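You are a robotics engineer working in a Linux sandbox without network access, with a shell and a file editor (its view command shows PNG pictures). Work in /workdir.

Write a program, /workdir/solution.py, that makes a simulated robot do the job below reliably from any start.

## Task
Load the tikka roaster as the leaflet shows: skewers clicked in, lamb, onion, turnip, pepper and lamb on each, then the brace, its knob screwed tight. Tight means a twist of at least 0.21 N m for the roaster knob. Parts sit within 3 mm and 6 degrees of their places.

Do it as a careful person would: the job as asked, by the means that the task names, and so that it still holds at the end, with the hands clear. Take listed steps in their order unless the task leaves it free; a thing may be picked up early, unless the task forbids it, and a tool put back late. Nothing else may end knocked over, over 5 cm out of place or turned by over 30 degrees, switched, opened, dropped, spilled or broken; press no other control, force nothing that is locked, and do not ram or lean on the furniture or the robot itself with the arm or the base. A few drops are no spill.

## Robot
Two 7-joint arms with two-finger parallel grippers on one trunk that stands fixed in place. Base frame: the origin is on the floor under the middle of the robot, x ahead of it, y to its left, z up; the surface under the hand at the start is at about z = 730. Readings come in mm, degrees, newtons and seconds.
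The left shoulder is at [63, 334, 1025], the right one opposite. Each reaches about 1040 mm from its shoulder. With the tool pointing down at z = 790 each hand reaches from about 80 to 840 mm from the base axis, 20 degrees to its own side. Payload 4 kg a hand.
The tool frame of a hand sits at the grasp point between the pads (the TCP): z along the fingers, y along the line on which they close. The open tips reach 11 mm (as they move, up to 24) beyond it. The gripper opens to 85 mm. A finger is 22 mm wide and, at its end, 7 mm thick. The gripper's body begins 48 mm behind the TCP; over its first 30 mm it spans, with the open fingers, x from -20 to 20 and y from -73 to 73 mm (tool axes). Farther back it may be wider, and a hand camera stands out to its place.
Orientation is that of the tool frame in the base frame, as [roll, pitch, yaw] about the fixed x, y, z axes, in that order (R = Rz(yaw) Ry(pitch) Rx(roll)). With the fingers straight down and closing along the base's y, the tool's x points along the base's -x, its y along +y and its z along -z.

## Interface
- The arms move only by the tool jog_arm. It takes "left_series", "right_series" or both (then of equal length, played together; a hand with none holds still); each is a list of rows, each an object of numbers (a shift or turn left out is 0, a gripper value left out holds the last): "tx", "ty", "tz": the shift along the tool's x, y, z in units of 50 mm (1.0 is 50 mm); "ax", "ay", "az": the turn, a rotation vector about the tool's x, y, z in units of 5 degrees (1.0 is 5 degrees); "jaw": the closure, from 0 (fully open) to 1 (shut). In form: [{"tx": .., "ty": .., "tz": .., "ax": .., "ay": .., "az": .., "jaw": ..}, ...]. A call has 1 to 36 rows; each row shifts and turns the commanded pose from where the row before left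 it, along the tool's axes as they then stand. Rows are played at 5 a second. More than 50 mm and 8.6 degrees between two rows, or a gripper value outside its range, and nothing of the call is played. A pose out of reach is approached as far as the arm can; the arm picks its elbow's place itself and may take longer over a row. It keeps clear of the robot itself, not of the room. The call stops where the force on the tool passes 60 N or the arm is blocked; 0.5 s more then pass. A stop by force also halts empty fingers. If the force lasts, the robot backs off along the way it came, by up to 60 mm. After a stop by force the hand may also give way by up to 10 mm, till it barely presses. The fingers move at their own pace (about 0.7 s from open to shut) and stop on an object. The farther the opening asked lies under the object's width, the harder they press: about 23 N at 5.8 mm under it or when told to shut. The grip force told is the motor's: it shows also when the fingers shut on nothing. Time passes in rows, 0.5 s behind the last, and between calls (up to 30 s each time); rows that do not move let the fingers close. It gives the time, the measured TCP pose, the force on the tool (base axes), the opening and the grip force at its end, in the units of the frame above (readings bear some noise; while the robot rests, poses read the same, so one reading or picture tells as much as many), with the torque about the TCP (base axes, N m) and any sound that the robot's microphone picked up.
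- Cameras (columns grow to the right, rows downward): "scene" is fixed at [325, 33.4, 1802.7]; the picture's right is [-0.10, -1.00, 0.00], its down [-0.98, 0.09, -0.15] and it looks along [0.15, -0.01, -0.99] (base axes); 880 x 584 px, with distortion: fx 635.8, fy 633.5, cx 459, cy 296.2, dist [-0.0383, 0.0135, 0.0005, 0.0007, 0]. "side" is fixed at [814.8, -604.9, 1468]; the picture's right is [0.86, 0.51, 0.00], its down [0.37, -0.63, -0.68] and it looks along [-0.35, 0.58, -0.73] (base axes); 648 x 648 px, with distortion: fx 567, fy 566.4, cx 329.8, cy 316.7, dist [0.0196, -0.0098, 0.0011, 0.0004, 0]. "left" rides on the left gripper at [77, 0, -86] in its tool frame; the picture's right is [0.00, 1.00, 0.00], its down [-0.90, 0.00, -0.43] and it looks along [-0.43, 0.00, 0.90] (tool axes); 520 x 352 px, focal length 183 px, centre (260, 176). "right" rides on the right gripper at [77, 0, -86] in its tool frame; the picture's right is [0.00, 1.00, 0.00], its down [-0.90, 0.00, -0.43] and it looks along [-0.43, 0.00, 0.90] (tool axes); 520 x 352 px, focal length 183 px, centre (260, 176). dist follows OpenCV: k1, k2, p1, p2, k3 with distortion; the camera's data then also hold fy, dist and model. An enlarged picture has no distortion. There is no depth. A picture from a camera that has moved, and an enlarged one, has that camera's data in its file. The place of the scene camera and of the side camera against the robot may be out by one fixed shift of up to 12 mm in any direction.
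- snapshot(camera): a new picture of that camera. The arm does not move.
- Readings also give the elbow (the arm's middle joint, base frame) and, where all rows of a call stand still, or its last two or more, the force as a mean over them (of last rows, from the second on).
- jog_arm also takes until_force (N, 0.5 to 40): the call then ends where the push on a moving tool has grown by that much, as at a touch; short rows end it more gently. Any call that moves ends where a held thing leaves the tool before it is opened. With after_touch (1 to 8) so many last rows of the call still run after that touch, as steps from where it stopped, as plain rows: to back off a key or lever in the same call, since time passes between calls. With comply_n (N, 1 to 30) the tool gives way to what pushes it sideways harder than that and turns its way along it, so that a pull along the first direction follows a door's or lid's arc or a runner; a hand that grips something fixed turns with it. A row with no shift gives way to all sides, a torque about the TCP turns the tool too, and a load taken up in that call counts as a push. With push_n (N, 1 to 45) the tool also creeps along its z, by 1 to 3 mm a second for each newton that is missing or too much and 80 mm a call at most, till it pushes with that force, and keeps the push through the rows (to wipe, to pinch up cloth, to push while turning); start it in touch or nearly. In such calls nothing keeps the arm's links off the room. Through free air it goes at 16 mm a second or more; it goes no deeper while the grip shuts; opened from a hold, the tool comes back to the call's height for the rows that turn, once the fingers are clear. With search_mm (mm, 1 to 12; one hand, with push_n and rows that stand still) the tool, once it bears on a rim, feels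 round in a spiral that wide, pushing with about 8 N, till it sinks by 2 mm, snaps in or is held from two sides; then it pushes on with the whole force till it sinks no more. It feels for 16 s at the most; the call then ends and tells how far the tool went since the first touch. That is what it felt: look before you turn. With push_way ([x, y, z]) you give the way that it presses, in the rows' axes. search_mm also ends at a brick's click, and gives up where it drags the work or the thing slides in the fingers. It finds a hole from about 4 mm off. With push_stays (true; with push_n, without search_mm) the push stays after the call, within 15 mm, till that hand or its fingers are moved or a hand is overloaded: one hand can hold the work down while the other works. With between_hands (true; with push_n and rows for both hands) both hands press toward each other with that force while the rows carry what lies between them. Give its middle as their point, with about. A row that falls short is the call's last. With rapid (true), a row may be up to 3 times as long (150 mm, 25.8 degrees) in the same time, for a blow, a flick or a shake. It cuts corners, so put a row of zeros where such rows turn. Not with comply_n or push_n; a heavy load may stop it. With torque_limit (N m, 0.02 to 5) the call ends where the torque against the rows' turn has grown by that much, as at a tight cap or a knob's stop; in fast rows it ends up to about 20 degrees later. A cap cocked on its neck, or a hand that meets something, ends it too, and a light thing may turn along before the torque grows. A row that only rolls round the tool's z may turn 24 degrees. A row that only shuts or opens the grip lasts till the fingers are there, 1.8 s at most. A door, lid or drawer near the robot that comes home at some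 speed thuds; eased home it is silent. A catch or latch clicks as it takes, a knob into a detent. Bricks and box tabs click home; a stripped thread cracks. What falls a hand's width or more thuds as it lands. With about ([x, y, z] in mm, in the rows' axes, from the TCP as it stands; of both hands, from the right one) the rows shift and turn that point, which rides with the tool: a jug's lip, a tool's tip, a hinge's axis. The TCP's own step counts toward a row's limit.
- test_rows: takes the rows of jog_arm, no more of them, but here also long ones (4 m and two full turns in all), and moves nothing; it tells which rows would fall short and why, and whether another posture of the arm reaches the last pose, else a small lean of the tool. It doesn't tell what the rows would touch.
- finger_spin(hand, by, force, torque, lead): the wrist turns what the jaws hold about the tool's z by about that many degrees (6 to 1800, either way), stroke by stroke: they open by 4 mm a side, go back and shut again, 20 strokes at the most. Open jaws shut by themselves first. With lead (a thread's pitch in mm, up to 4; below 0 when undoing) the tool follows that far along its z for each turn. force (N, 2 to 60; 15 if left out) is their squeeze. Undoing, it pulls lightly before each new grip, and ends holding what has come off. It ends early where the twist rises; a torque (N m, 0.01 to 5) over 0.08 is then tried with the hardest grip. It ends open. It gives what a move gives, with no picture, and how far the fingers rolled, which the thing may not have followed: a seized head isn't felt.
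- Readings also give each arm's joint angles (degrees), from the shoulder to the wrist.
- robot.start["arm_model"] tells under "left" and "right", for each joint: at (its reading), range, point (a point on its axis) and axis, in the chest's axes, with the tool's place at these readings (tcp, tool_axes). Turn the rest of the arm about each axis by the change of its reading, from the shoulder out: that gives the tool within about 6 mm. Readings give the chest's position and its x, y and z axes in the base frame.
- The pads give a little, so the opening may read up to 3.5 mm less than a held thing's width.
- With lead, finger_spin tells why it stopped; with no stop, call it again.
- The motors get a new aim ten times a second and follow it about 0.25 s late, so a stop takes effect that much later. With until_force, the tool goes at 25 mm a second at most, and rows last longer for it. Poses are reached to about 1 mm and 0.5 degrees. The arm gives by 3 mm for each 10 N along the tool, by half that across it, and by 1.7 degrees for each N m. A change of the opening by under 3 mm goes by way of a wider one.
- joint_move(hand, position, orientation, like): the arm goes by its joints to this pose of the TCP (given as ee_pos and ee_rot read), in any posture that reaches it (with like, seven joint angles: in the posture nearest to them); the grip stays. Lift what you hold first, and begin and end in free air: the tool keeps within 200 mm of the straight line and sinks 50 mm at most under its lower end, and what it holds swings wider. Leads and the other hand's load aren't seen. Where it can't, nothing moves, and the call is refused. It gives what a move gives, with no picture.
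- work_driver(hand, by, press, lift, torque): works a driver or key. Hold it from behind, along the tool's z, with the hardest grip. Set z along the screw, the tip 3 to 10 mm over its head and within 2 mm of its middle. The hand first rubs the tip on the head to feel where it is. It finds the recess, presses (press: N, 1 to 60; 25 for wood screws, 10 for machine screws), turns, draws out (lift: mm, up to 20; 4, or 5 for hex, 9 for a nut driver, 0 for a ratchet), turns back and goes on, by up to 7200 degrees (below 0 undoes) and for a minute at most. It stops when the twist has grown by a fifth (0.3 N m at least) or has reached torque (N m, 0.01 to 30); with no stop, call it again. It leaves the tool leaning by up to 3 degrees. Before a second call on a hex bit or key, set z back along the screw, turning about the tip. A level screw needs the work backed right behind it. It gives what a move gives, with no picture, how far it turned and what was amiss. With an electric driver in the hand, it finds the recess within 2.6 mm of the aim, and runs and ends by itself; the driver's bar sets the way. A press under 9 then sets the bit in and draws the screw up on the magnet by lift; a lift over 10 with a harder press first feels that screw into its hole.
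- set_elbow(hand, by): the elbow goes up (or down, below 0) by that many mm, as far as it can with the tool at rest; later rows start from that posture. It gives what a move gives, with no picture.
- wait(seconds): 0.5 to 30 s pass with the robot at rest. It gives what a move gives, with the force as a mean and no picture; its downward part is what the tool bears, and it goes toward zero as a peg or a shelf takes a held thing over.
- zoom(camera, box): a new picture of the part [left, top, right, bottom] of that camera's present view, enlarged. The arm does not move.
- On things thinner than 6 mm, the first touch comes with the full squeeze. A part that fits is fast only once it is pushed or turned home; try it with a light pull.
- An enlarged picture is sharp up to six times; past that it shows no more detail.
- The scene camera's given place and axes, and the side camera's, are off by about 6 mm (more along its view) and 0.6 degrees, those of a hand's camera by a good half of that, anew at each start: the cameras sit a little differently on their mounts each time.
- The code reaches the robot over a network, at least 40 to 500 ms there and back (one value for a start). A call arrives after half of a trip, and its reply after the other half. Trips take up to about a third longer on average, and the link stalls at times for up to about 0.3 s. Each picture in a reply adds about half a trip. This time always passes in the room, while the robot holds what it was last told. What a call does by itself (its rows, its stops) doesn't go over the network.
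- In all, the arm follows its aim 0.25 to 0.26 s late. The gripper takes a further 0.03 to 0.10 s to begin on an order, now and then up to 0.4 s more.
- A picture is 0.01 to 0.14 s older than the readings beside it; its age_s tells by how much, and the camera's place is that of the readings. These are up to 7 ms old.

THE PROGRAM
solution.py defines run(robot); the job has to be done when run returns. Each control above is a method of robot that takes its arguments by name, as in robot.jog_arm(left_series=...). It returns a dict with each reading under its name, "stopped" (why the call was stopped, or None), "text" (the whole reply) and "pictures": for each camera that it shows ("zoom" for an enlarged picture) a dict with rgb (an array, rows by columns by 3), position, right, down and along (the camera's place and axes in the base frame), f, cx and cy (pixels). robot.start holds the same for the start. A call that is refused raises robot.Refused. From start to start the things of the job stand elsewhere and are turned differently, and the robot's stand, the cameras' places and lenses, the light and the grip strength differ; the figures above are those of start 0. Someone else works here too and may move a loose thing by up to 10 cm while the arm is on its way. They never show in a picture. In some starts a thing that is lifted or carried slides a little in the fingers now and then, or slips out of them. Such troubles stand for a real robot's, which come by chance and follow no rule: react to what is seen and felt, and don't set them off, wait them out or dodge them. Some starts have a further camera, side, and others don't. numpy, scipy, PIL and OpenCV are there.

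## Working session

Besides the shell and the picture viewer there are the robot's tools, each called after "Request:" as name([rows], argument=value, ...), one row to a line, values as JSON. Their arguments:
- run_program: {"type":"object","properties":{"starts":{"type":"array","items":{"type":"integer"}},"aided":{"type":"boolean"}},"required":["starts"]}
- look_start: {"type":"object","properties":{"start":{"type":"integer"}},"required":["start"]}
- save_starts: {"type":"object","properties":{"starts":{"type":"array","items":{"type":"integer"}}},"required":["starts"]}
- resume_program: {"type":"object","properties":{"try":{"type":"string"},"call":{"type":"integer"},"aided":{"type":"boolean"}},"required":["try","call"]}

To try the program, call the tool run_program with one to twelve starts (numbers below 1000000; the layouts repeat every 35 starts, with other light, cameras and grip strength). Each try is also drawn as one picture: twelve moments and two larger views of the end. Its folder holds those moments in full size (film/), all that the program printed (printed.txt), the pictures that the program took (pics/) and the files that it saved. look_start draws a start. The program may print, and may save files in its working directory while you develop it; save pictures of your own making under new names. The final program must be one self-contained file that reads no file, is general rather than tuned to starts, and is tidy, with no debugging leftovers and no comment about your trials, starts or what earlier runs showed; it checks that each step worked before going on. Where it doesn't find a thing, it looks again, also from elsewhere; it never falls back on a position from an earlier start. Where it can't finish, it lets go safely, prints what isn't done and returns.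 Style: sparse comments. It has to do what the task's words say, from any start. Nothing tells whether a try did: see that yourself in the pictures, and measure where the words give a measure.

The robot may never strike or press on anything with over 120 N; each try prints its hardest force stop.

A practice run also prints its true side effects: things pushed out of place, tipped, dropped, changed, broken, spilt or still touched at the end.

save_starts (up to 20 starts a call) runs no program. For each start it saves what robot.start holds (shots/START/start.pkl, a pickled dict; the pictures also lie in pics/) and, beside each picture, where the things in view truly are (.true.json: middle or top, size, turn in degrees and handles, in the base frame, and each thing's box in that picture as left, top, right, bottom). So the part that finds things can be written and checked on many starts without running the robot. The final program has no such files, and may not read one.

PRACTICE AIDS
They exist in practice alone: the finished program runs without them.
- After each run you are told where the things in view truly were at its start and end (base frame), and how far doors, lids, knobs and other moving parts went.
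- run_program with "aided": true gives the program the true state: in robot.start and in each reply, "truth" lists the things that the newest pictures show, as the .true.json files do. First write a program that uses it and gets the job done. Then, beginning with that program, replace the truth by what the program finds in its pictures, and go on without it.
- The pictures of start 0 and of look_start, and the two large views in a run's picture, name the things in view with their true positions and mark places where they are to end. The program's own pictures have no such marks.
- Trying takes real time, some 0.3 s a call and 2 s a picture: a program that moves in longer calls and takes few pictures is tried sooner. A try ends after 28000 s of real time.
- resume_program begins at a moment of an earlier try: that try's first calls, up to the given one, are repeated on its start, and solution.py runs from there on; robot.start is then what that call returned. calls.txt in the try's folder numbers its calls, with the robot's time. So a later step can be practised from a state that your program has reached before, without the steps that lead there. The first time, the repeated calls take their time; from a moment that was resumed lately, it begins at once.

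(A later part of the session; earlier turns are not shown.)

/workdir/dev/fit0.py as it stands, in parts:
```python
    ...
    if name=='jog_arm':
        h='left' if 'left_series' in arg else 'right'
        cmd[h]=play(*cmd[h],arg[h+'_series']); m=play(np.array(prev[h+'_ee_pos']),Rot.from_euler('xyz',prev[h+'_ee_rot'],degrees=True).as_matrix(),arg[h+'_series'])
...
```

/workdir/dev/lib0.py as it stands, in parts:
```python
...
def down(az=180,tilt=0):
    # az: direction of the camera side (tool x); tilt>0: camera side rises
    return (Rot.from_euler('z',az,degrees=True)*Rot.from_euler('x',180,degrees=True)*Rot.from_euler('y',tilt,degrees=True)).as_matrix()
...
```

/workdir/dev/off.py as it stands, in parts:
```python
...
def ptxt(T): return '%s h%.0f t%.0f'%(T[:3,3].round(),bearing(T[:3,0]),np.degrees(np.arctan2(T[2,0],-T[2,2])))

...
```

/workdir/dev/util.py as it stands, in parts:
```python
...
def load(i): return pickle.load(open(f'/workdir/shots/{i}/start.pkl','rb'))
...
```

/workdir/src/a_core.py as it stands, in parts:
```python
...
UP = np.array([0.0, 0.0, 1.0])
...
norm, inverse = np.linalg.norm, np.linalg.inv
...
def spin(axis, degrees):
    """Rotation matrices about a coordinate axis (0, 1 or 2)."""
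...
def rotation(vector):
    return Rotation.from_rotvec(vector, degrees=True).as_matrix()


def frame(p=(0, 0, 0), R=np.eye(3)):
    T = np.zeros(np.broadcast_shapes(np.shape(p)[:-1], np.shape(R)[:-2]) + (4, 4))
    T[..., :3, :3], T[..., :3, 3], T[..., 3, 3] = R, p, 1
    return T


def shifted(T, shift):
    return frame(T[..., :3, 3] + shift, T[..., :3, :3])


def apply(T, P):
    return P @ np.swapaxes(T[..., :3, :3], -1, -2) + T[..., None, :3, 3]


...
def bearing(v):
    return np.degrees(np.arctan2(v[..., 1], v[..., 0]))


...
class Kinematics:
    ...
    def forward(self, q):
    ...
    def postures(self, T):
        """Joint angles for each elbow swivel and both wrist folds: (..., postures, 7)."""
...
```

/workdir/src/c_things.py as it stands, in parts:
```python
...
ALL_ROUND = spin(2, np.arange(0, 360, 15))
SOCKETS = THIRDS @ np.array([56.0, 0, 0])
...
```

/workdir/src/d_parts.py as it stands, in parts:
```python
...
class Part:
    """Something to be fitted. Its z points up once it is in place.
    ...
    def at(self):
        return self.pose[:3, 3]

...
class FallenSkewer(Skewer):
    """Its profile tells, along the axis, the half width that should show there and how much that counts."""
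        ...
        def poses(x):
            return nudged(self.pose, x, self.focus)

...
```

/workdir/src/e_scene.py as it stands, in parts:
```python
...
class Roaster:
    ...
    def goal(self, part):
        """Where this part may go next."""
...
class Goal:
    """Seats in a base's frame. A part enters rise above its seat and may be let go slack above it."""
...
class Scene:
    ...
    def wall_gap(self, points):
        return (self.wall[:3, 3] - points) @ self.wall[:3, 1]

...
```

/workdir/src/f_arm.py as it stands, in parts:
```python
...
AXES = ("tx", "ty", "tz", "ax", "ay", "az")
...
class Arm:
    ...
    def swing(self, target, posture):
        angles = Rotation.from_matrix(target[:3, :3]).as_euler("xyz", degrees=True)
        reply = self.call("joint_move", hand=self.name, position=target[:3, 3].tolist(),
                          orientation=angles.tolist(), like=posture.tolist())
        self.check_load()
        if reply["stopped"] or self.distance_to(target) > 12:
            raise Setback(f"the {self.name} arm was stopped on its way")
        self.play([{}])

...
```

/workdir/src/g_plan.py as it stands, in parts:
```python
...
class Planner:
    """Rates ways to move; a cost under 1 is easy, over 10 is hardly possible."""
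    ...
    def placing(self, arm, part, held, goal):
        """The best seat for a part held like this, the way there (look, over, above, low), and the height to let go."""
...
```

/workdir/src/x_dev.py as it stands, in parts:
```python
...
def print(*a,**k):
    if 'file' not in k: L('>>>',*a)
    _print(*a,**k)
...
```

```bash
cd /workdir; export OMP_NUM_THREADS=1 OPENBLAS_NUM_THREADS=1; ls runs/*/dev.pkl | wc -l; ls runs/*/dev.pkl | sed 's/runs.//; s/.dev.pkl//' | tr '\n' ' '; echo; grep ">>>" runs/033_start32/log.txt | cut -c1-120 | tail -32; grep -h "^ *[0-9.]* *[0-9]* calibrate True" runs/03[013]_*/log.txt | awk 'NR%2==0' | cut -c40-75 | head -40
```

```text
176
015_start13 015_start16 015_start3 015_start7 016_start3 016_start7 017_start10 017_start13 017_start16 017_start18 017_start21 017_start24 017_start25 017_start26 017_start29 017_start3 017_start7 017_start8 018_start1 018_start10 018_start16 018_start18 018_start21 018_start24 018_start25 018_start26 018_start29 018_start3 018_start7 018_start8 019_start0 019_start11 019_start12 019_start14 019_start19 019_start2 019_start22 019_start31 019_start34 019_start4 019_start5 019_start6 020_start0 020_start1 020_start10 020_start11 020_start12 020_start13 020_start2 020_start3 020_start4 020_start5 020_start6 020_start8 021_start14 021_start15 021_start17 021_start20 021_start22 021_start23 021_start27 021_start28 021_start30 021_start32 021_start33 021_start9 022_start0 022_start10 022_start13 022_start17 022_start18 022_start22 022_start24 022_start25 022_start3 022_start4 022_start7 022_start8 023_start0 023_start1 023_start10 023_start11 023_start12 023_start13 023_start2 023_start3 023_start4 023_start5 023_start6 023_start8 024_start0 024_start11 024_start13 024_start14 024_start15 024_start2 024_start3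 024_start4 024_start5 024_start6 024_start7 024_start9 025_start1 025_start10 025_start12 025_start16 025_start17 025_start18 025_start19 025_start2 025_start3 025_start5 025_start8 025_start9 026_start0 026_start10 026_start13 026_start15 026_start2 026_start20 026_start21 026_start24 026_start25 026_start26 026_start4 026_start7 027_start37 027_start39 027_start41 027_start42 027_start45 027_start48 027_start50 027_start54 027_start58 027_start60 027_start62 027_start64 028_start38 028_start43 028_start47 028_start51 028_start52 028_start53 028_start55 028_start56 028_start59 028_start61 028_start63 028_start65 030_start1002 030_start1009 030_start1011 031_start1 031_start10 031_start1002 031_start13 031_start16 031_start19 031_start25 031_start28 031_start31 031_start34 031_start4 031_start7 033_start1023 033_start11 033_start14 033_start17 033_start2 033_start20 033_start26 033_start29 033_start32 033_start5 033_start9 
 117.4   67 >>> Trying again: the skewer left the fingers.
 164.9   97 >>> Trying again: this skewer stood in a socket and only had to be clicked in.
 200.4  119 >>> Trying again: the skewer left the fingers.
 447.2  229 >>> Trying again: the skewer isn't where it was seen.
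 498.3  253 >>> Trying again: the skewer isn't where it was seen.
 670.1  328 >>> Trying again: the fingers missed the skewer.
 779.3  387 >>> Trying again: the skewer isn't where it was seen.
 913.0  439 >>> Trying again: the fingers missed the skewer.
1010.9  493 >>> Trying again: the skewer isn't where it was seen.
1159.7  566 >>> Trying again: the fingers missed the skewer.
1272.1  605 >>> Trying again: the fingers missed the skewer.
1435.3  669 >>> Trying again: the fingers missed the skewer.
1562.4  711 >>> Trying again: the fingers missed the skewer.
1752.5  798 >>> Trying again: the fingers missed the skewer.
2105.4  944 >>> Trying again: the skewer isn't where it was seen.
2296.7 1040 >>> Stopped: ONLY done.
 [570.1  80.3 730. ] -60.0 [-1.6 -2.
 [566.7  75.  730. ] -59.3 [-1.  -2.
 [571.7 198.1 730. ] -59.8 [-1.2 -2.
 [560.8  71.5 730. ] 56.6 [ 0.3 -2. 
 [579.5 130.5 730. ] -59.4 [-0.   1.
 [570.1  80.2 730. ] -60.1 [-1.4 -2.
[569.9  80.6 730. ] -59.9 [-0.2 -4.6
 [587.1  73.1 730. ] 54.4 [-1.9 -1.2
[553.3  72.  730. ] -29.8 [ 3.1 -1.7
 [556.3 106.3 730. ] 64.0 [ 0.6 -0.1
 [569.8  87.2 730. ] -56.7 [ 5.7 -1.
 [571.5 199.1 730. ] -59.5 [-2.   2.
 [570.2 130.1 730. ] 60.0 [-2.1 -0.7
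 [566.1  84.1 730. ] -55.5 [ 2.4 -2.
 [570.3  80.4 730. ] 59.9 [2.8 1.8 0
 [569.6  88.3 730. ] -59.2 [-2.6  3.
 [617.   88.6 730. ] -33.2 [-0.6  0.
 [587.5  86.5 730. ] -60.1 [-0.6  0.
[573.1  72.6 730. ] 59.8 [ 1.2  1.8 
[570.4 130.2 730. ] -60.0 [-2.  -4.4
[590.1  82.8 730. ] 58.8 [-4.4 -1.9 
 [570.6  75.2 730. ] 57.2 [-1.8 -0.9
 [544.9  82.5 730. ] -5.8 [-0.3  1.4
 [566.8  75.3 730. ] -59.3 [1.8 1.3 
 [414.1  81.6 730. ] -35.4 [-0.   0.
 [570.2  80.4 730. ] -60.1 [-1.6 -1.
 [565.7  86.3 730. ] 32.8 [-0.2 -2.9
```

```bash
cd /workdir/dev; export OMP_NUM_THREADS=1 OPENBLAS_NUM_THREADS=1; cat > s40.py <<'E'
from off import *
# scenes with wall + leaflet per layout; least elbow gap seen in runs
S={}; G=[]
for f in sorted(glob.glob('/workdir/runs/0[23]*/dev.pkl')):
    d=os.path.dirname(f); n=int(d.split('start')[1])
    try: SH,EV,CALLS=pickle.load(open(f,'rb'))
    except Exception as e: continue
    for e in EV:
        if e['name']=='hard' and 'readings' in e: S.setdefault(n%35,{})['hard']=e; S[n%35]['wall']=e['scene']['wall']; S[n%35]['leaflet']=e['scene']['leaflet']; S[n%35]['stand']=e['scene']['stand']
        if e['name']=='again' and 'wall' in e: S.setdefault(n%35,{})['wall']=e['wall']
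        if e['name']=='locate' and e.get('leaflet') is not None:
            S.setdefault(n%35,{})['leaflet']=e['leaflet']; S[n%35].setdefault('roaster',e['roaster'])
    q=np.array([c[4]['left_joint angles'] for c in CALLS if c[1]=='left' and 'left_joint angles' in c[4]])
    bl=np.array([bool(c[4].get('stopped') and 'blocked' in c[4]['stopped']) for c in CALLS if c[1]=='left' and 'left_joint angles' in c[4]])
    G.append((d[14:],n%35,q,bl))
pickle.dump(S,open('layouts.pkl','wb'))
K=Kinematics(1,[0,0,1024.7])
for n in sorted(S):
    s=S[n]; print(n,'wall',s['wall'][:2,3].round() if 'wall' in s else None,'%.1f'%bearing(s['wall'][:3,0]) if 'wall' in s else '','leaf',s['leaflet'][:2,3].round(),'roaster',s['roaster'][:2,3].round(),'%.0f'%bearing(s['roaster'][:3,0]),'stand',None if s.get('stand') is None else s['stand'][:2,3])
out=[]
for d,n,q,bl in G:
    if 'wall' in S.get(n,{}) and len(q):
        g=Scene(S[n]['wall']).wall_gap(K.forward(q)[0])
        out.append((g[~bl].min(),d,g[bl].round() if bl.any() else ''))
for o in sorted(out,key=lambda o:o[0])[:25]: print('%.0f'%o[0],*o[1:])
print([ (o[1],o[2]) for o in out if len(o[2])])
E
python s40.py
```

```text
0 wall [622. 492.] -0.2 leaf [778.   5.] roaster [570.  80.] -60 stand [ 728. -162.]
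1 wall [638. 490.] 0.0 leaf [782.   0.] roaster [567. 108.] 58 stand [ 719.71 -115.7 ]
2 wall [554. 528.] 0.0 leaf [778.  55.] roaster [570. 130.] 60 stand [ 736.27 -118.43]
3 wall [638. 490.] -0.2 leaf [778.  -6.] roaster [557.  74.] 57 stand [ 725.88 -151.04]
4 wall [640. 492.] -0.2 leaf [780.   0.] roaster [567.  83.] -56 stand [ 736. -166.]
5 wall [542. 478.] 0.0 leaf [780. -20.] roaster [570.  80.] 60 stand [ 730.67 -166.95]
6 wall [640. 490.] 0.0 leaf [776.   6.] roaster [563.  77.] -58 stand [ 730. -162.]
7 wall [638. 490.] 0.0 leaf [778.   4.] roaster [570.  80.] 60 stand [ 732. -146.]
8 wall [640. 490.] 0.0 leaf [782.   2.] roaster [570.  88.] -59 stand [ 738. -150.]
9 wall [640. 490.] -0.2 leaf [778.   4.] roaster [566.  87.] 33 stand [724.53 -83.82]
10 wall [638. 542.] -0.2 leaf [786.  61.] roaster [579. 131.] -59 stand [732. -82.]
11 wall [614. 488.] 0.0 leaf [782.   8.] roaster [617.  89.] -33 stand [ 728. -190.]
12 wall [608. 492.] -0.5 leaf [778.  18.] roaster [586.  92.] 56 stand [ 726. -124.]
13 wall [640. 490.] 0.2 leaf [778.   6.] roaster [571.  80.] 60 stand [718.14 -98.24]
14 wall [630. 490.] -0.5 leaf [784.  19.] roaster [587.  87.] -60 stand [ 736. -168.]
15 wall [640. 490.] 0.0 leaf [778.   5.] roaster [570.  80.] 60 stand [ 726. -126.]
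16 wall [640. 490.] 0.0 leaf [778.   3.] roaster [587.  73.] 55 stand [ 725.59 -136.79]
17 wall [640. 490.] -0.2 leaf [778. -27.] roaster [573.  73.] 60 stand [ 496.26 -117.82]
18 wall [638. 492.] -0.2 leaf [786.  17.] roaster [528.  88.] -0 stand None
19 wall [638. 492.] -0.2 leaf [780.   2.] roaster [553.  72.] -30 stand [ 718. -172.]
20 wall [638. 492.] -0.2 leaf [778.   4.] roaster [590.  83.] 59 stand [ 726. -144.]
21 wall [640. 492.] -0.5 leaf [778.   4.] roaster [561.  73.] 59 stand None
22 wall [640. 492.] -0.2 leaf [786. -34.] roaster [570.  81.] 60 stand [ 716.88 -144.52]
23 wall [640. 490.] 0.0 leaf [778.   4.] roaster [571.  75.] 57 stand [ 732. -122.]
24 wall [640. 492.] -0.2 leaf [778.   5.] roaster [571.  72.] -55 stand [ 720. -188.]
25 wall [638. 490.] 0.0 leaf [778.   6.] roaster [570.  80.] -57 stand [ 730. -146.]
26 wall [632. 492.] -0.2 leaf [778.   6.] roaster [545.  83.] -6 stand [ 725.02 -202.14]
27 wall [636. 492.] -0.2 leaf [778.   7.] roaster [570.  80.] 60 stand [ 722. -106.]
28 wall [640. 488.] 0.0 leaf [780.  13.] roaster [570.  87.] -57 stand [ 701.76 -160.61]
29 wall [640. 490.] -0.2 leaf [778.   4.] roaster [566.  76.] -59 stand [ 716. -114.]
30 wall None  leaf [778.   6.] roaster [570.  80.] -60 stand None
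31 wall [630. 578.] 0.0 leaf [778. 106.] roaster [572. 198.] -60 stand None
32 wall [640. 490.] -0.2 leaf [778.   4.] roaster [414.  82.] -35 stand [ 712. -230.]
33 wall [640. 490.] -0.2 leaf [788.   8.] roaster [570.  80.] -60 stand [ 732. -114.]
34 wall [640. 540.] -0.2 leaf [778.  56.] roaster [570. 130.] 60 stand [ 717.63 -123.75]
63 028_start56 
84 027_start62 
86 026_start21 
96 025_start17 [66. 66. 58. 56.]
97 022_start17 
102 028_start61 
102 027_start42 
103 028_start47 
109 027_start37 
110 027_start54 
111 031_start28 
113 026_start26 
113 020_start8 
114 021_start20 
117 030_start1011 
123 027_start60 
125 027_start48 
125 021_start32 
126 027_start41 
127 028_start51 
128 020_start11 
128 033_start9 
128 033_start32 
129 030_start1002 
129 025_start12 [68.]
[('024_start0', array([64.])), ('024_start6', array([55.])), ('025_start12', array([68.])), ('025_start17', array([66., 66., 58., 56.])), ('033_start11', array([61.]))]
```

```bash
cd /workdir/dev; export OMP_NUM_THREADS=1 OPENBLAS_NUM_THREADS=1; cat > s41.py <<'E'
from off import *
S=pickle.load(open('layouts.pkl','rb')); K=Kinematics(1,[0,0,1024.7])
def swivel(q):
    e,w,t=K.forward(q); P=K.postures(t)[:13]; E=K.forward(P)[0]; d=norm(E-e,axis=1); i=d.argmin(); return K.SWIVELS[i],E
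for name in ['028_56','027_62','026_21','028_61','027_42','028_47','033_11','025_12']:
    SH,EV,CALLS=pickle.load(open('/workdir/runs/%s/dev.pkl'%name.replace('_','_start'),'rb'))
    sc=Scene(S[int(name[4:])%35]['wall']); C=[c for c in CALLS if c[1]=='left' and c[2] in('jog_arm','joint_move')]
    g=np.array([sc.wall_gap(K.forward(np.array(c[4]['left_joint angles']))[0]) for c in C]); i=g.argmin(); print(name)
    for c,x in list(zip(C,g))[max(i-5,0):i+3]:
        q=np.array(c[4]['left_joint angles']); s,E=swivel(q)
        print('  ',c[0],'%.0f'%c[4]['t'],c[2],len(c[3].get('left_series',[])),'gap %.0f'%x,'(sw0 %.0f)'%sc.wall_gap(E[6]),'sw',s,q.round(),ptxt(c[3]['tool']),np.round(c[3].get('like',[])),(c[4].get('stopped') or '')[-40:])
E
python s41.py | cut -c1-220
```

```text
028_56
   630 1020 jog_arm 16 gap 214 (sw0 275) sw -20.0 [  9.  47. -30.  58.  10.  57.  29.] [680.  -6. 978.] h-60 t25 [] 
   631 1021 jog_arm 2 gap 214 (sw0 275) sw -20.0 [  9.  47. -30.  58.  10.  57.  29.] [680.  -6. 978.] h-60 t25 [] 
   632 1022 jog_arm 2 gap 214 (sw0 275) sw -20.0 [  9.  47. -30.  58.  10.  57.  29.] [680.  -6. 978.] h-60 t25 [] 
   633 1024 jog_arm 7 gap 65 (sw0 176) sw -30.0 [-27.  31. -47.  95.   0.  50.  62.] [534. 174. 974.] h-75 t25 [] 
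   635 1026 jog_arm 3 gap 75 (sw0 180) sw -20.0 [-30.  26. -50. 103.  -2.  47.  62.] [486. 162. 976.] h-75 t25 [] 
   637 1028 jog_arm 4 gap 63 (sw0 172) sw -30.0 [-24.  36. -44.  85.   3.  56.  62.] [582. 186. 978.] h-75 t25 [] 
   639 1031 joint_move 0 gap 207 (sw0 207) sw 0.0 [12. 28.  0. 60. -0. 92. 78.] [ 560.  220. 1101.] h-90 t0 [12. 28.  0. 60.  0. 92. 78.] 
   640 1032 jog_arm 1 gap 208 (sw0 208) sw 0.0 [12. 28.  0. 60.  0. 92. 78.] [ 560.  220. 1100.] h-90 t0 [] 
027_62
   542 863 jog_arm 4 gap 149 (sw0 149) sw 0.0 [ -8.  15.  -0. 108. -27.  56.  93.] [470. 270. 977.] h-70 t22 [] 
   545 865 jog_arm 2 gap 149 (sw0 149) sw 0.0 [ -8.  16.  -0. 106. -26.  57.  94.] [471. 268. 977.] h-72 t22 [] 
   546 867 jog_arm 6 gap 115 (sw0 134) sw 0.0 [-12.  33.  -7. 119. -38.  30. 113.] [469. 266. 813.] h-72 t22 [] 
   548 869 jog_arm 5 gap 102 (sw0 130) sw -10.0 [-14.  36.  -9. 119. -40.  26. 116.] [471. 269. 794.] h-73 t22 [] 
   549 871 jog_arm 7 gap 87 (sw0 126) sw -10.0 [-16.  40. -12. 120. -41.  22. 119.] [469. 269. 771.] h-73 t22 [] 
   550 873 jog_arm 5 gap 84 (sw0 126) sw -10.0 [-17.  41. -12. 120. -42.  21. 120.] [470. 268. 766.] h-73 t22 [] 
   551 875 jog_arm 3 gap 89 (sw0 128) sw -10.0 [-16.  41. -12. 119. -41.  22. 119.] [471. 268. 766.] h-73 t22 [] 
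   552 878 jog_arm 11 gap 149 (sw0 150) sw 0.0 [ -8.  15.  -1. 107. -26.  57.  94.] [467. 267. 978.] h-72 t22 [] 
026_21
   167 288 jog_arm 6 gap 312 (sw0 345) sw -10.0 [ 23.  64. -14.  56.   9.  37.  12.] [719. -76. 785.] h-45 t25 [] 
   168 290 jog_arm 7 gap 314 (sw0 348) sw -10.0 [ 23.  66. -14.  56.   9.  35.  13.] [720. -76. 762.] h-45 t25 [] 
   169 291 jog_arm 4 gap 317 (sw0 349) sw -10.0 [ 24.  66. -14.  57.   9.  34.  12.] [719. -75. 757.] h-45 t25 [] 
   170 292 jog_arm 2 gap 317 (sw0 349) sw -10.0 [ 24.  66. -14.  57.   9.  34.  12.] [720. -75. 757.] h-45 t25 [] 
   171 296 jog_arm 16 gap 249 (sw0 286) sw -10.0 [ 18.  41. -18.  66.   6.  50.  14.] [664. -17. 976.] h-45 t25 [] 
   172 300 jog_arm 17 gap 86 (sw0 177) sw -20.0 [-23.  29. -40.  95.  -5.  50.  67.] [535. 173. 977.] h-76 t25 [] 
   173 303 joint_move 0 gap 173 (sw0 177) sw 0.0 [  3.  24.  -2.  96. -28.  56.  86.] [535. 174. 977.] h-76 t25 [  4.  23.   0.  96. -29.  56.  87.] 
   174 303 jog_arm 1 gap 173 (sw0 177) sw 0.0 [  3.  24.  -2.  96. -28.  56.  86.] [535. 174. 977.] h-76 t25 [] 
028_61
   648 1178 jog_arm 5 gap 140 (sw0 146) sw 0.0 [-4. 64. -3. 53. -8. 39. 23.] [842. 323. 787.] h-15 t25 [] 
   649 1180 jog_arm 8 gap 139 (sw0 147) sw 0.0 [-4. 65. -3. 55. -8. 36. 24.] [841. 322. 763.] h-15 t25 [] 
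   650 1182 jog_arm 5 gap 138 (sw0 146) sw 0.0 [-4. 66. -3. 54. -8. 36. 24.] [840. 323. 756.] h-15 t25 [] 
   651 1184 jog_arm 2 gap 138 (sw0 146) sw 0.0 [-4. 66. -3. 54. -8. 36. 24.] [840. 323. 756.] h-15 t25 [] 
   652 1188 jog_arm 16 gap 131 (sw0 140) sw 0.0 [-7. 41. -4. 64. -7. 52. 23.] [765. 344. 979.] h-15 t25 [] 
   653 1192 jog_arm 17 gap 102 (sw0 170) sw -20.0 [-18.  28. -30.  94. -12.  55.  79.] [528. 186. 975.] h-81 t25 [] 
   654 1194 joint_move 0 gap 166 (sw0 170) sw 0.0 [  1.  24.  -2.  94. -28.  59.  93.] [529. 186. 977.] h-81 t25 [  2.  24.   0.  94. -29.  60.  93.] 
   655 1195 jog_arm 1 gap 166 (sw0 169) sw 0.0 [  1.  24.  -2.  94. -28.  59.  93.] [529. 186. 977.] h-81 t25 [] 
027_42
   279 514 jog_arm 13 gap 145 (sw0 207) sw -10.0 [ -4.  31. -25. 106. -25.  32.  78.] [514.  82. 905.] h-75 t30 [] 
   280 519 jog_arm 19 gap 134 (sw0 222) sw -20.0 [ -5.  42. -28. 110. -24.  18.  84.] [513.  82. 817.] h-75 t30 [] 
   281 520 jog_arm 2 gap 133 (sw0 222) sw -20.0 [ -5.  42. -28. 110. -24.  18.  84.] [512.  83. 816.] h-75 t30 [] 
   282 523 jog_arm 12 gap 149 (sw0 201) sw -10.0 [ -3.  27. -23. 102. -24.  39.  75.] [513.  84. 946.] h-75 t30 [] 
   283 524 jog_arm 3 gap 151 (sw0 198) sw -10.0 [ -3.  24. -23. 100. -23.  44.  73.] [513.  84. 975.] h-75 t30 [] 
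   284 526 jog_arm 4 gap 102 (sw0 152) sw -10.0 [-18.  26. -23.  97. -24.  53.  88.] [538. 201. 977.] h-76 t30 [] 
   286 534 joint_move 0 gap 255 (sw0 160) sw 20.0 [ 91.  13. 105. 115. -13.  69.  19.] [ 350.  320. 1010.] h-0 t0 [ 84.  14.  96. 113. -15.  69.  18.] 
   287 535 jog_arm 1 gap 255 (sw0 160) sw 20.0 [ 91.  13. 105. 115. -13.  69.  19.] [ 350.  320. 1010.] h-0 t0 [] 
028_47
   641 1152 jog_arm 2 gap 150 (sw0 290) sw -40.0 [  -3.   44.  -61.  119.  101.   58. -116.] [541.  95. 897.] h-4 t40 [] 
   642 1154 jog_arm 5 gap 136 (sw0 265) sw -40.0 [  -6.   38.  -65.  115.   91.   56. -105.] [543.  95. 946.] h-4 t40 [] 
   643 1155 jog_arm 3 gap 128 (sw0 253) sw -40.0 [  -9.   35.  -68.  113.   86.   57. -100.] [543.  95. 975.] h-4 t40 [] 
   644 1157 jog_arm 5 gap 144 (sw0 217) sw -30.0 [  -7.   23.  -77.  129.   80.   57. -116.] [414. 106. 974.] h-5 t40 [] 
   647 1159 jog_arm 3 gap 187 (sw0 250) sw -30.0 [   6.   27.  -71.  123.   79.   64. -118.] [412.  56. 975.] h-5 t40 [] 
   650 1162 jog_arm 4 gap 103 (sw0 189) sw -20.0 [ -26.   20.  -85.  134.   82.   48. -111.] [420. 155. 974.] h-4 t40 [] 
   653 1170 joint_move 0 gap 155 (sw0 259) sw -30.0 [ -2.  36. -51.  85.  27.  67.  17.] [493.  79. 965.] h-69 t5 [ -3.  35. -51.  86.  26.  67.  18.] 
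   654 1171 jog_arm 1 gap 155 (sw0 259) sw -30.0 [ -2.  36. -51.  85.  27.  67.  17.] [493.  79. 965.] h-69 t5 [] 
033_11
   300 606 jog_arm 2 gap 362 (sw0 406) sw -20.0 [ 41.  48. -22. 100.  50.  39.  72.] [405. -42. 756.] h-168 t-14 [] 
   301 608 jog_arm 2 gap 362 (sw0 406) sw -20.0 [ 40.  48. -22. 100.  49.  39.  72.] [405. -42. 757.] h-168 t-13 [] 
   302 612 jog_arm 15 gap 273 (sw0 316) sw -20.0 [ 32.  31. -34.  84.  34.  68.  94.] [428. -39. 980.] h-168 t-15 [] 
   303 618 joint_move 0 gap 143 (sw0 236) sw -40.0 [ -4.  31. -68.  74.  28.  93. -15.] [ 420.   80. 1100.] h-45 t-0 [ -7.  30. -73.  76.  29.  94. -17.] 
   304 619 jog_arm 1 gap 143 (sw0 236) sw -40.0 [ -4.  31. -68.  74.  28.  93. -15.] [ 420.   80. 1100.] h-45 t-0 [] 
   305 623 joint_move 0 gap 61 (sw0 184) sw -30.0 [-34.  24. -82. 100.  34.  64. -34.] [ 454.  154. 1047.] h-22 t16 [  11.   32.  -61.  139.  119.   92. -147.] e commanded pose is now the measured one
   306 626 joint_move 0 gap 140 (sw0 241) sw -40.0 [ -4.  33. -68.  78.  52.  77. -63.] [ 560.   80. 1099.] h-0 t25 [ -7.  32. -72.  79.  53.  78. -64.] 
   307 627 jog_arm 1 gap 140 (sw0 240) sw -40.0 [ -5.  33. -68.  78.  52.  77. -63.] [ 560.   80. 1100.] h-0 t25 [] 
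025_12
   163 355 jog_arm 5 gap 337 (sw0 428) sw -40.0 [ 27.  66. -46.  71.  84.  59. -93.] [ 622. -117.  795.] h-3 t31 [] 
   164 357 jog_arm 7 gap 343 (sw0 435) sw -40.0 [ 27.  68. -45.  71.  86.  58. -95.] [ 621. -117.  771.] h-3 t31 [] 
   165 358 jog_arm 4 gap 342 (sw0 436) sw -40.0 [ 27.  68. -45.  72.  86.  57. -95.] [ 622. -117.  766.] h-4 t31 [] 
   166 360 jog_arm 2 gap 342 (sw0 436) sw -40.0 [ 27.  68. -45.  72.  87.  57. -95.] [ 622. -117.  766.] h-3 t32 [] 
   167 364 jog_arm 15 gap 304 (sw0 372) sw -40.0 [ 27.  47. -57.  76.  70.  74. -89.] [ 523. -112.  982.] h-3 t31 [] 
   168 372 jog_arm 33 gap 68 (sw0 199) sw -50.0 [-16.  56. -62.  57.   9.  87. -94.] [ 565.   94. 1017.] h65 t-38 [] e commanded pose is now the measured one
   169 375 joint_move 0 gap 167 (sw0 168) sw 0.0 [  0.  47.  -0.  58. -41.  93. -66.] [ 594.  116. 1015.] h69 t-45 [  1.  47.   0.  58. -42.  93. -65.] 
   170 376 jog_arm 1 gap 167 (sw0 168) sw 0.0 [  0.  46.  -1.  58. -41.  93. -66.] [ 594.  116. 1016.] h69 t-45 [] 
```

```bash
cd /workdir/dev; export OMP_NUM_THREADS=1 OPENBLAS_NUM_THREADS=1; cat > s42.py <<'E'
from off import *
S=pickle.load(open('layouts.pkl','rb'))
def setup(n,dy=0,dx=0,turn=0):
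    s=S[n]; sc=Scene(s['wall']); sc.leaflet=s['leaflet']; sc.roaster.pose=shifted(s['roaster'],[dx,dy,0])@frame(R=spin(2,turn)); sc.stand=s.get('stand')
    rd={'chest position':[0,0,1024.7]}; arms=[Arm(None,rd,k) for k in('right','left')]
    for a in arms:
        rd[a.name+'_ee_pos']=a.rest[:3,3]; rd[a.name+'_ee_rot']=Rotation.from_matrix(a.rest[:3,:3]).as_euler('xyz',degrees=True); rd[a.name+'_grip_width']=20; rd[a.name+'_joint angles']=a.kinematics.postures(a.rest)[7]
    return sc,arms,Planner(sc,arms)
if __name__=='__main__':
  for n in (23,2,31,26,11,32):
    sc,arms,P=setup(n); print('layout',n,sc.roaster.at[:2].round())
    for slot in range(3):
        sc.roaster.stacks=[None if i==slot else [] for i in range(3)]; at=apply(sc.roaster.pose,SOCKETS)[slot]
        for arm in arms:
            row=[]
            for tilt in (-60,-45,20,30,45,55,65,78,90):
                part=FallenSkewer(frame()); R=down(0,tilt); h=98 if tilt==20 else 70; grip=frame(h*UP-17*R[:,2],R)
                p=P.placing(arm,part,inverse(grip),sc.roaster.goal(part)); row.append('%d:%.1f'%(tilt,min(p.cost,99)))
            print('  sock %4.0f'%bearing(at-sc.roaster.at),arm.name[0],*row)
    if sc.stand is not None:
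      for arm in arms:
        row=[]
        for tilt in (-60,-45,20,30,45,55,65,78,90):
            part=FallenSkewer(frame()); R=down(0,tilt); grip=frame(70*UP-17*R[:,2],R)
            seats=frame(np.outer([-50,0,50],[0,1,0])[:,None]+13.7*UP,ALL_ROUND).reshape(-1,4,4)
            p=P.placing(arm,part,inverse(grip),Goal(Part(sc.stand),seats,30,0)); row.append('%d:%.1f'%(tilt,min(p.cost,99)))
        print('  stand    ',arm.name[0],*row)
E
python s42.py
```

```text
layout 23 [571.  75.]
  sock   57 r -60:39.2 -45:18.7 20:0.5 30:11.9 45:22.8 55:39.3 65:47.0 78:45.4 90:30.6
  sock   57 l -60:0.8 -45:0.4 20:0.4 30:0.5 45:0.9 55:4.8 65:8.7 78:11.1 90:7.7
  sock  177 r -60:0.4 -45:0.5 20:0.5 30:0.5 45:0.6 55:0.7 65:1.1 78:1.5 90:1.6
  sock  177 l -60:0.9 -45:0.6 20:0.5 30:0.6 45:0.7 55:1.3 65:2.5 78:4.3 90:7.5
  sock  -63 r -60:0.4 -45:0.4 20:0.4 30:0.4 45:0.4 55:0.4 65:0.5 78:0.5 90:0.5
  sock  -63 l -60:1.3 -45:0.8 20:0.5 30:0.7 45:0.9 55:1.2 65:1.8 78:3.9 90:6.3
  stand     r -60:0.3 -45:0.3 20:0.3 30:0.3 45:0.3 55:0.4 65:0.4 78:0.4 90:0.4
  stand     l -60:0.2 -45:0.3 20:4.9 30:0.3 45:0.2 55:0.2 65:0.2 78:0.3 90:0.4
layout 2 [570. 130.]
  sock   60 r -60:39.3 -45:23.3 20:1.0 30:11.8 45:22.8 55:39.3 65:47.0 78:45.4 90:30.5
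  sock   60 l -60:0.9 -45:0.5 20:0.4 30:0.5 45:1.0 55:5.8 65:10.1 78:14.1 90:9.0
  sock  180 r -60:0.4 -45:0.5 20:0.5 30:0.5 45:0.5 55:0.6 65:0.9 78:1.3 90:1.2
  sock  180 l -60:0.8 -45:0.6 20:0.5 30:0.6 45:0.8 55:1.4 65:2.4 78:4.0 90:7.0
  sock  -60 r -60:0.4 -45:0.4 20:0.4 30:0.4 45:0.4 55:0.4 65:0.4 78:0.4 90:0.5
  sock  -60 l -60:0.9 -45:0.7 20:0.5 30:0.7 45:0.8 55:1.1 65:1.5 78:3.4 90:5.8
  stand     r -60:0.3 -45:0.3 20:0.3 30:0.3 45:0.3 55:0.3 65:0.4 78:0.4 90:0.4
  stand     l -60:0.2 -45:0.3 20:7.6 30:0.3 45:0.2 55:0.2 65:0.2 78:0.4 90:0.4
layout 31 [572. 198.]
  sock  -60 r -60:0.3 -45:0.4 20:0.7 30:0.4 45:0.3 55:0.4 65:0.4 78:0.4 90:0.5
  sock  -60 l -60:0.8 -45:0.6 20:0.5 30:0.5 45:0.7 55:0.7 65:1.3 78:2.5 90:4.6
  sock   60 r -60:39.6 -45:23.4 20:30.4 30:11.9 45:22.7 55:39.8 65:47.2 78:45.3 90:30.4
  sock   60 l -60:0.6 -45:0.5 20:0.5 30:0.5 45:2.2 55:4.5 65:8.2 78:14.0 90:17.4
  sock -180 r -60:1.3 -45:1.6 20:1.9 30:1.9 45:1.5 55:1.4 65:1.3 78:1.2 90:1.6
  sock -180 l -60:0.8 -45:0.6 20:0.6 30:0.6 45:0.8 55:1.5 65:2.1 78:3.4 90:5.3
layout 26 [545.  83.]
  sock   -6 r -60:0.3 -45:0.5 20:0.6 30:0.5 45:0.5 55:0.4 65:0.4 78:0.5 90:0.5
  sock   -6 l -60:39.9 -45:0.5 20:0.6 30:0.6 45:26.3 55:40.5 65:48.9 78:48.1 90:35.4
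  sock  114 r -60:0.8 -45:0.7 20:0.6 30:0.7 45:1.7 55:2.3 65:3.2 78:3.9 90:6.2
  sock  114 l -60:1.0 -45:0.5 20:0.5 30:0.5 45:1.7 55:2.2 65:3.1 78:4.2 90:6.8
  sock -126 r -60:0.4 -45:0.5 20:0.5 30:0.5 45:0.5 55:0.5 65:0.5 78:0.5 90:0.5
  sock -126 l -60:1.2 -45:0.7 20:0.5 30:0.6 45:1.2 55:2.0 65:2.8 78:5.2 90:7.7
  stand     r -60:0.3 -45:0.3 20:0.3 30:0.3 45:0.4 55:0.4 65:0.4 78:0.4 90:0.5
  stand     l -60:0.2 -45:0.4 20:29.0 30:1.1 45:0.2 55:0.2 65:0.2 78:0.3 90:0.3
layout 11 [617.  89.]
  sock  -33 r -60:0.3 -45:0.3 20:0.7 30:0.5 45:0.3 55:0.4 65:0.4 78:0.4 90:0.5
  sock  -33 l -60:15.9 -45:1.8 20:0.4 30:1.7 45:17.5 55:23.6 65:28.3 78:24.7 90:26.1
  sock   87 r -60:19.4 -45:17.4 20:1.0 30:5.7 45:17.5 55:19.5 65:19.6 78:20.0 90:19.0
  sock   87 l -60:0.5 -45:0.5 20:0.4 30:0.4 45:0.9 55:1.5 65:2.1 78:3.4 90:5.5
  sock -153 r -60:0.4 -45:0.4 20:0.4 30:0.4 45:0.4 55:0.4 65:0.4 78:0.5 90:0.5
  sock -153 l -60:0.6 -45:0.6 20:0.5 30:0.5 45:0.6 55:0.8 65:1.1 78:3.0 90:5.3
  stand     r -60:0.3 -45:0.3 20:0.3 30:0.3 45:0.4 55:0.4 65:0.4 78:0.4 90:0.4
  stand     l -60:0.2 -45:0.4 20:28.9 30:0.7 45:0.2 55:0.2 65:0.2 78:0.8 90:1.3
layout 32 [414.  82.]
  sock  -35 r -60:0.5 -45:0.5 20:0.5 30:0.5 45:0.5 55:0.6 65:0.6 78:0.6 90:0.6
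  sock  -35 l -60:4.8 -45:0.7 20:0.7 30:0.8 45:23.1 55:10.4 65:10.9 78:15.1 90:21.1
  sock   85 r -60:14.6 -45:16.8 20:3.5 30:13.3 45:18.9 55:21.3 65:22.4 78:21.6 90:22.4
  sock   85 l -60:4.7 -45:0.6 20:0.7 30:0.7 45:17.1 55:23.6 65:25.8 78:27.5 90:29.7
  sock -155 r -60:0.5 -45:0.7 20:0.6 30:0.7 45:0.7 55:0.8 65:0.9 78:0.8 90:0.8
  sock -155 l -60:5.1 -45:1.8 20:0.8 30:0.9 45:7.0 55:8.6 65:7.6 78:10.4 90:11.1
  stand     r -60:0.3 -45:0.4 20:0.3 30:0.3 45:0.4 55:0.4 65:0.4 78:0.4 90:0.5
  stand     l -60:0.2 -45:0.4 20:29.1 30:1.3 45:0.4 55:0.2 65:0.2 78:0.2 90:0.4
```

```bash
cd /workdir/dev; export OMP_NUM_THREADS=1 OPENBLAS_NUM_THREADS=1; cat > s43.py <<'E'
from off import *
K=Kinematics(1,[0,0,1024.7]); K.SWIVELS=np.arange(-90,90,0.25)
E=[]
for name in ['028_56','027_62','026_21','028_61','027_42','028_47','033_11']:
    SH,EV,CALLS=pickle.load(open('/workdir/runs/%s/dev.pkl'%name.replace('_','_start'),'rb'))
    C=[c for c in CALLS if c[1]=='left' and 'left_joint angles' in c[4]]
    for a,b in zip(C,C[1:]):
        if b[2]!='jog_arm' or b[4].get('stopped'): continue
        q=q0=np.array(a[4]['left_joint angles']); q1=np.array(b[4]['left_joint angles'])
        if abs(q1-q0).max()<10: continue
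        pose=K.forward(q)[2]; poses=[]
        for row in b[3]['left_series']:
            v=np.array([row.get(x,0) for x in AXES]); pose=pose@frame(50*v[:3],rotation(5*v[3:])); poses.append(pose)
        O=K.postures(np.array([K.forward(q)[2]]+poses)); i0=norm(O[0]-q,axis=-1).argmin()
        for o in O[1:]: q=o[norm(o-q,axis=-1).argmin()]
        y=lambda q:K.forward(q)[0][1]
        E.append((y(q1)-y(q),y(q1)-y(O[-1][i0]),y(q1),abs(q-q1).max()))
E=np.array(E); print(len(E)); print('drift model',np.percentile(E[:,0],[0,2,10,50,90,98,100])); print('const swivel',np.percentile(E[:,1],[0,2,10,50,90,98,100])); print(E[np.argsort(-E[:,2])[:15]])
E
python s43.py
```

```text
319
drift model [-11.07  -4.62  -2.35   0.11   2.81   6.39  17.79]
const swivel [-73.66 -30.31 -12.16   0.14  16.99  32.66  56.8 ]
[[ -0.69  17.26 431.96   0.22]
 [  4.95  10.12 429.93   0.92]
 [  4.19  35.78 409.21   1.06]
 [ 13.35  -7.91 392.32   3.02]
 [ -1.86  56.35 392.15   1.16]
 [  2.83   3.97 388.43   0.93]
 [  1.44  20.68 386.84   1.31]
 [ -5.12  16.99 378.56   1.37]
 [  6.53  24.25 374.43   1.97]
 [  1.18 -22.34 368.63   0.92]
 [  0.47 -21.19 367.15   0.35]
 [ -1.61  -6.81 365.49   0.74]
 [  0.52 -15.18 364.86   0.52]
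 [ -1.23  -1.23 361.92   0.73]
 [  2.28   7.28 361.67   0.49]]
```

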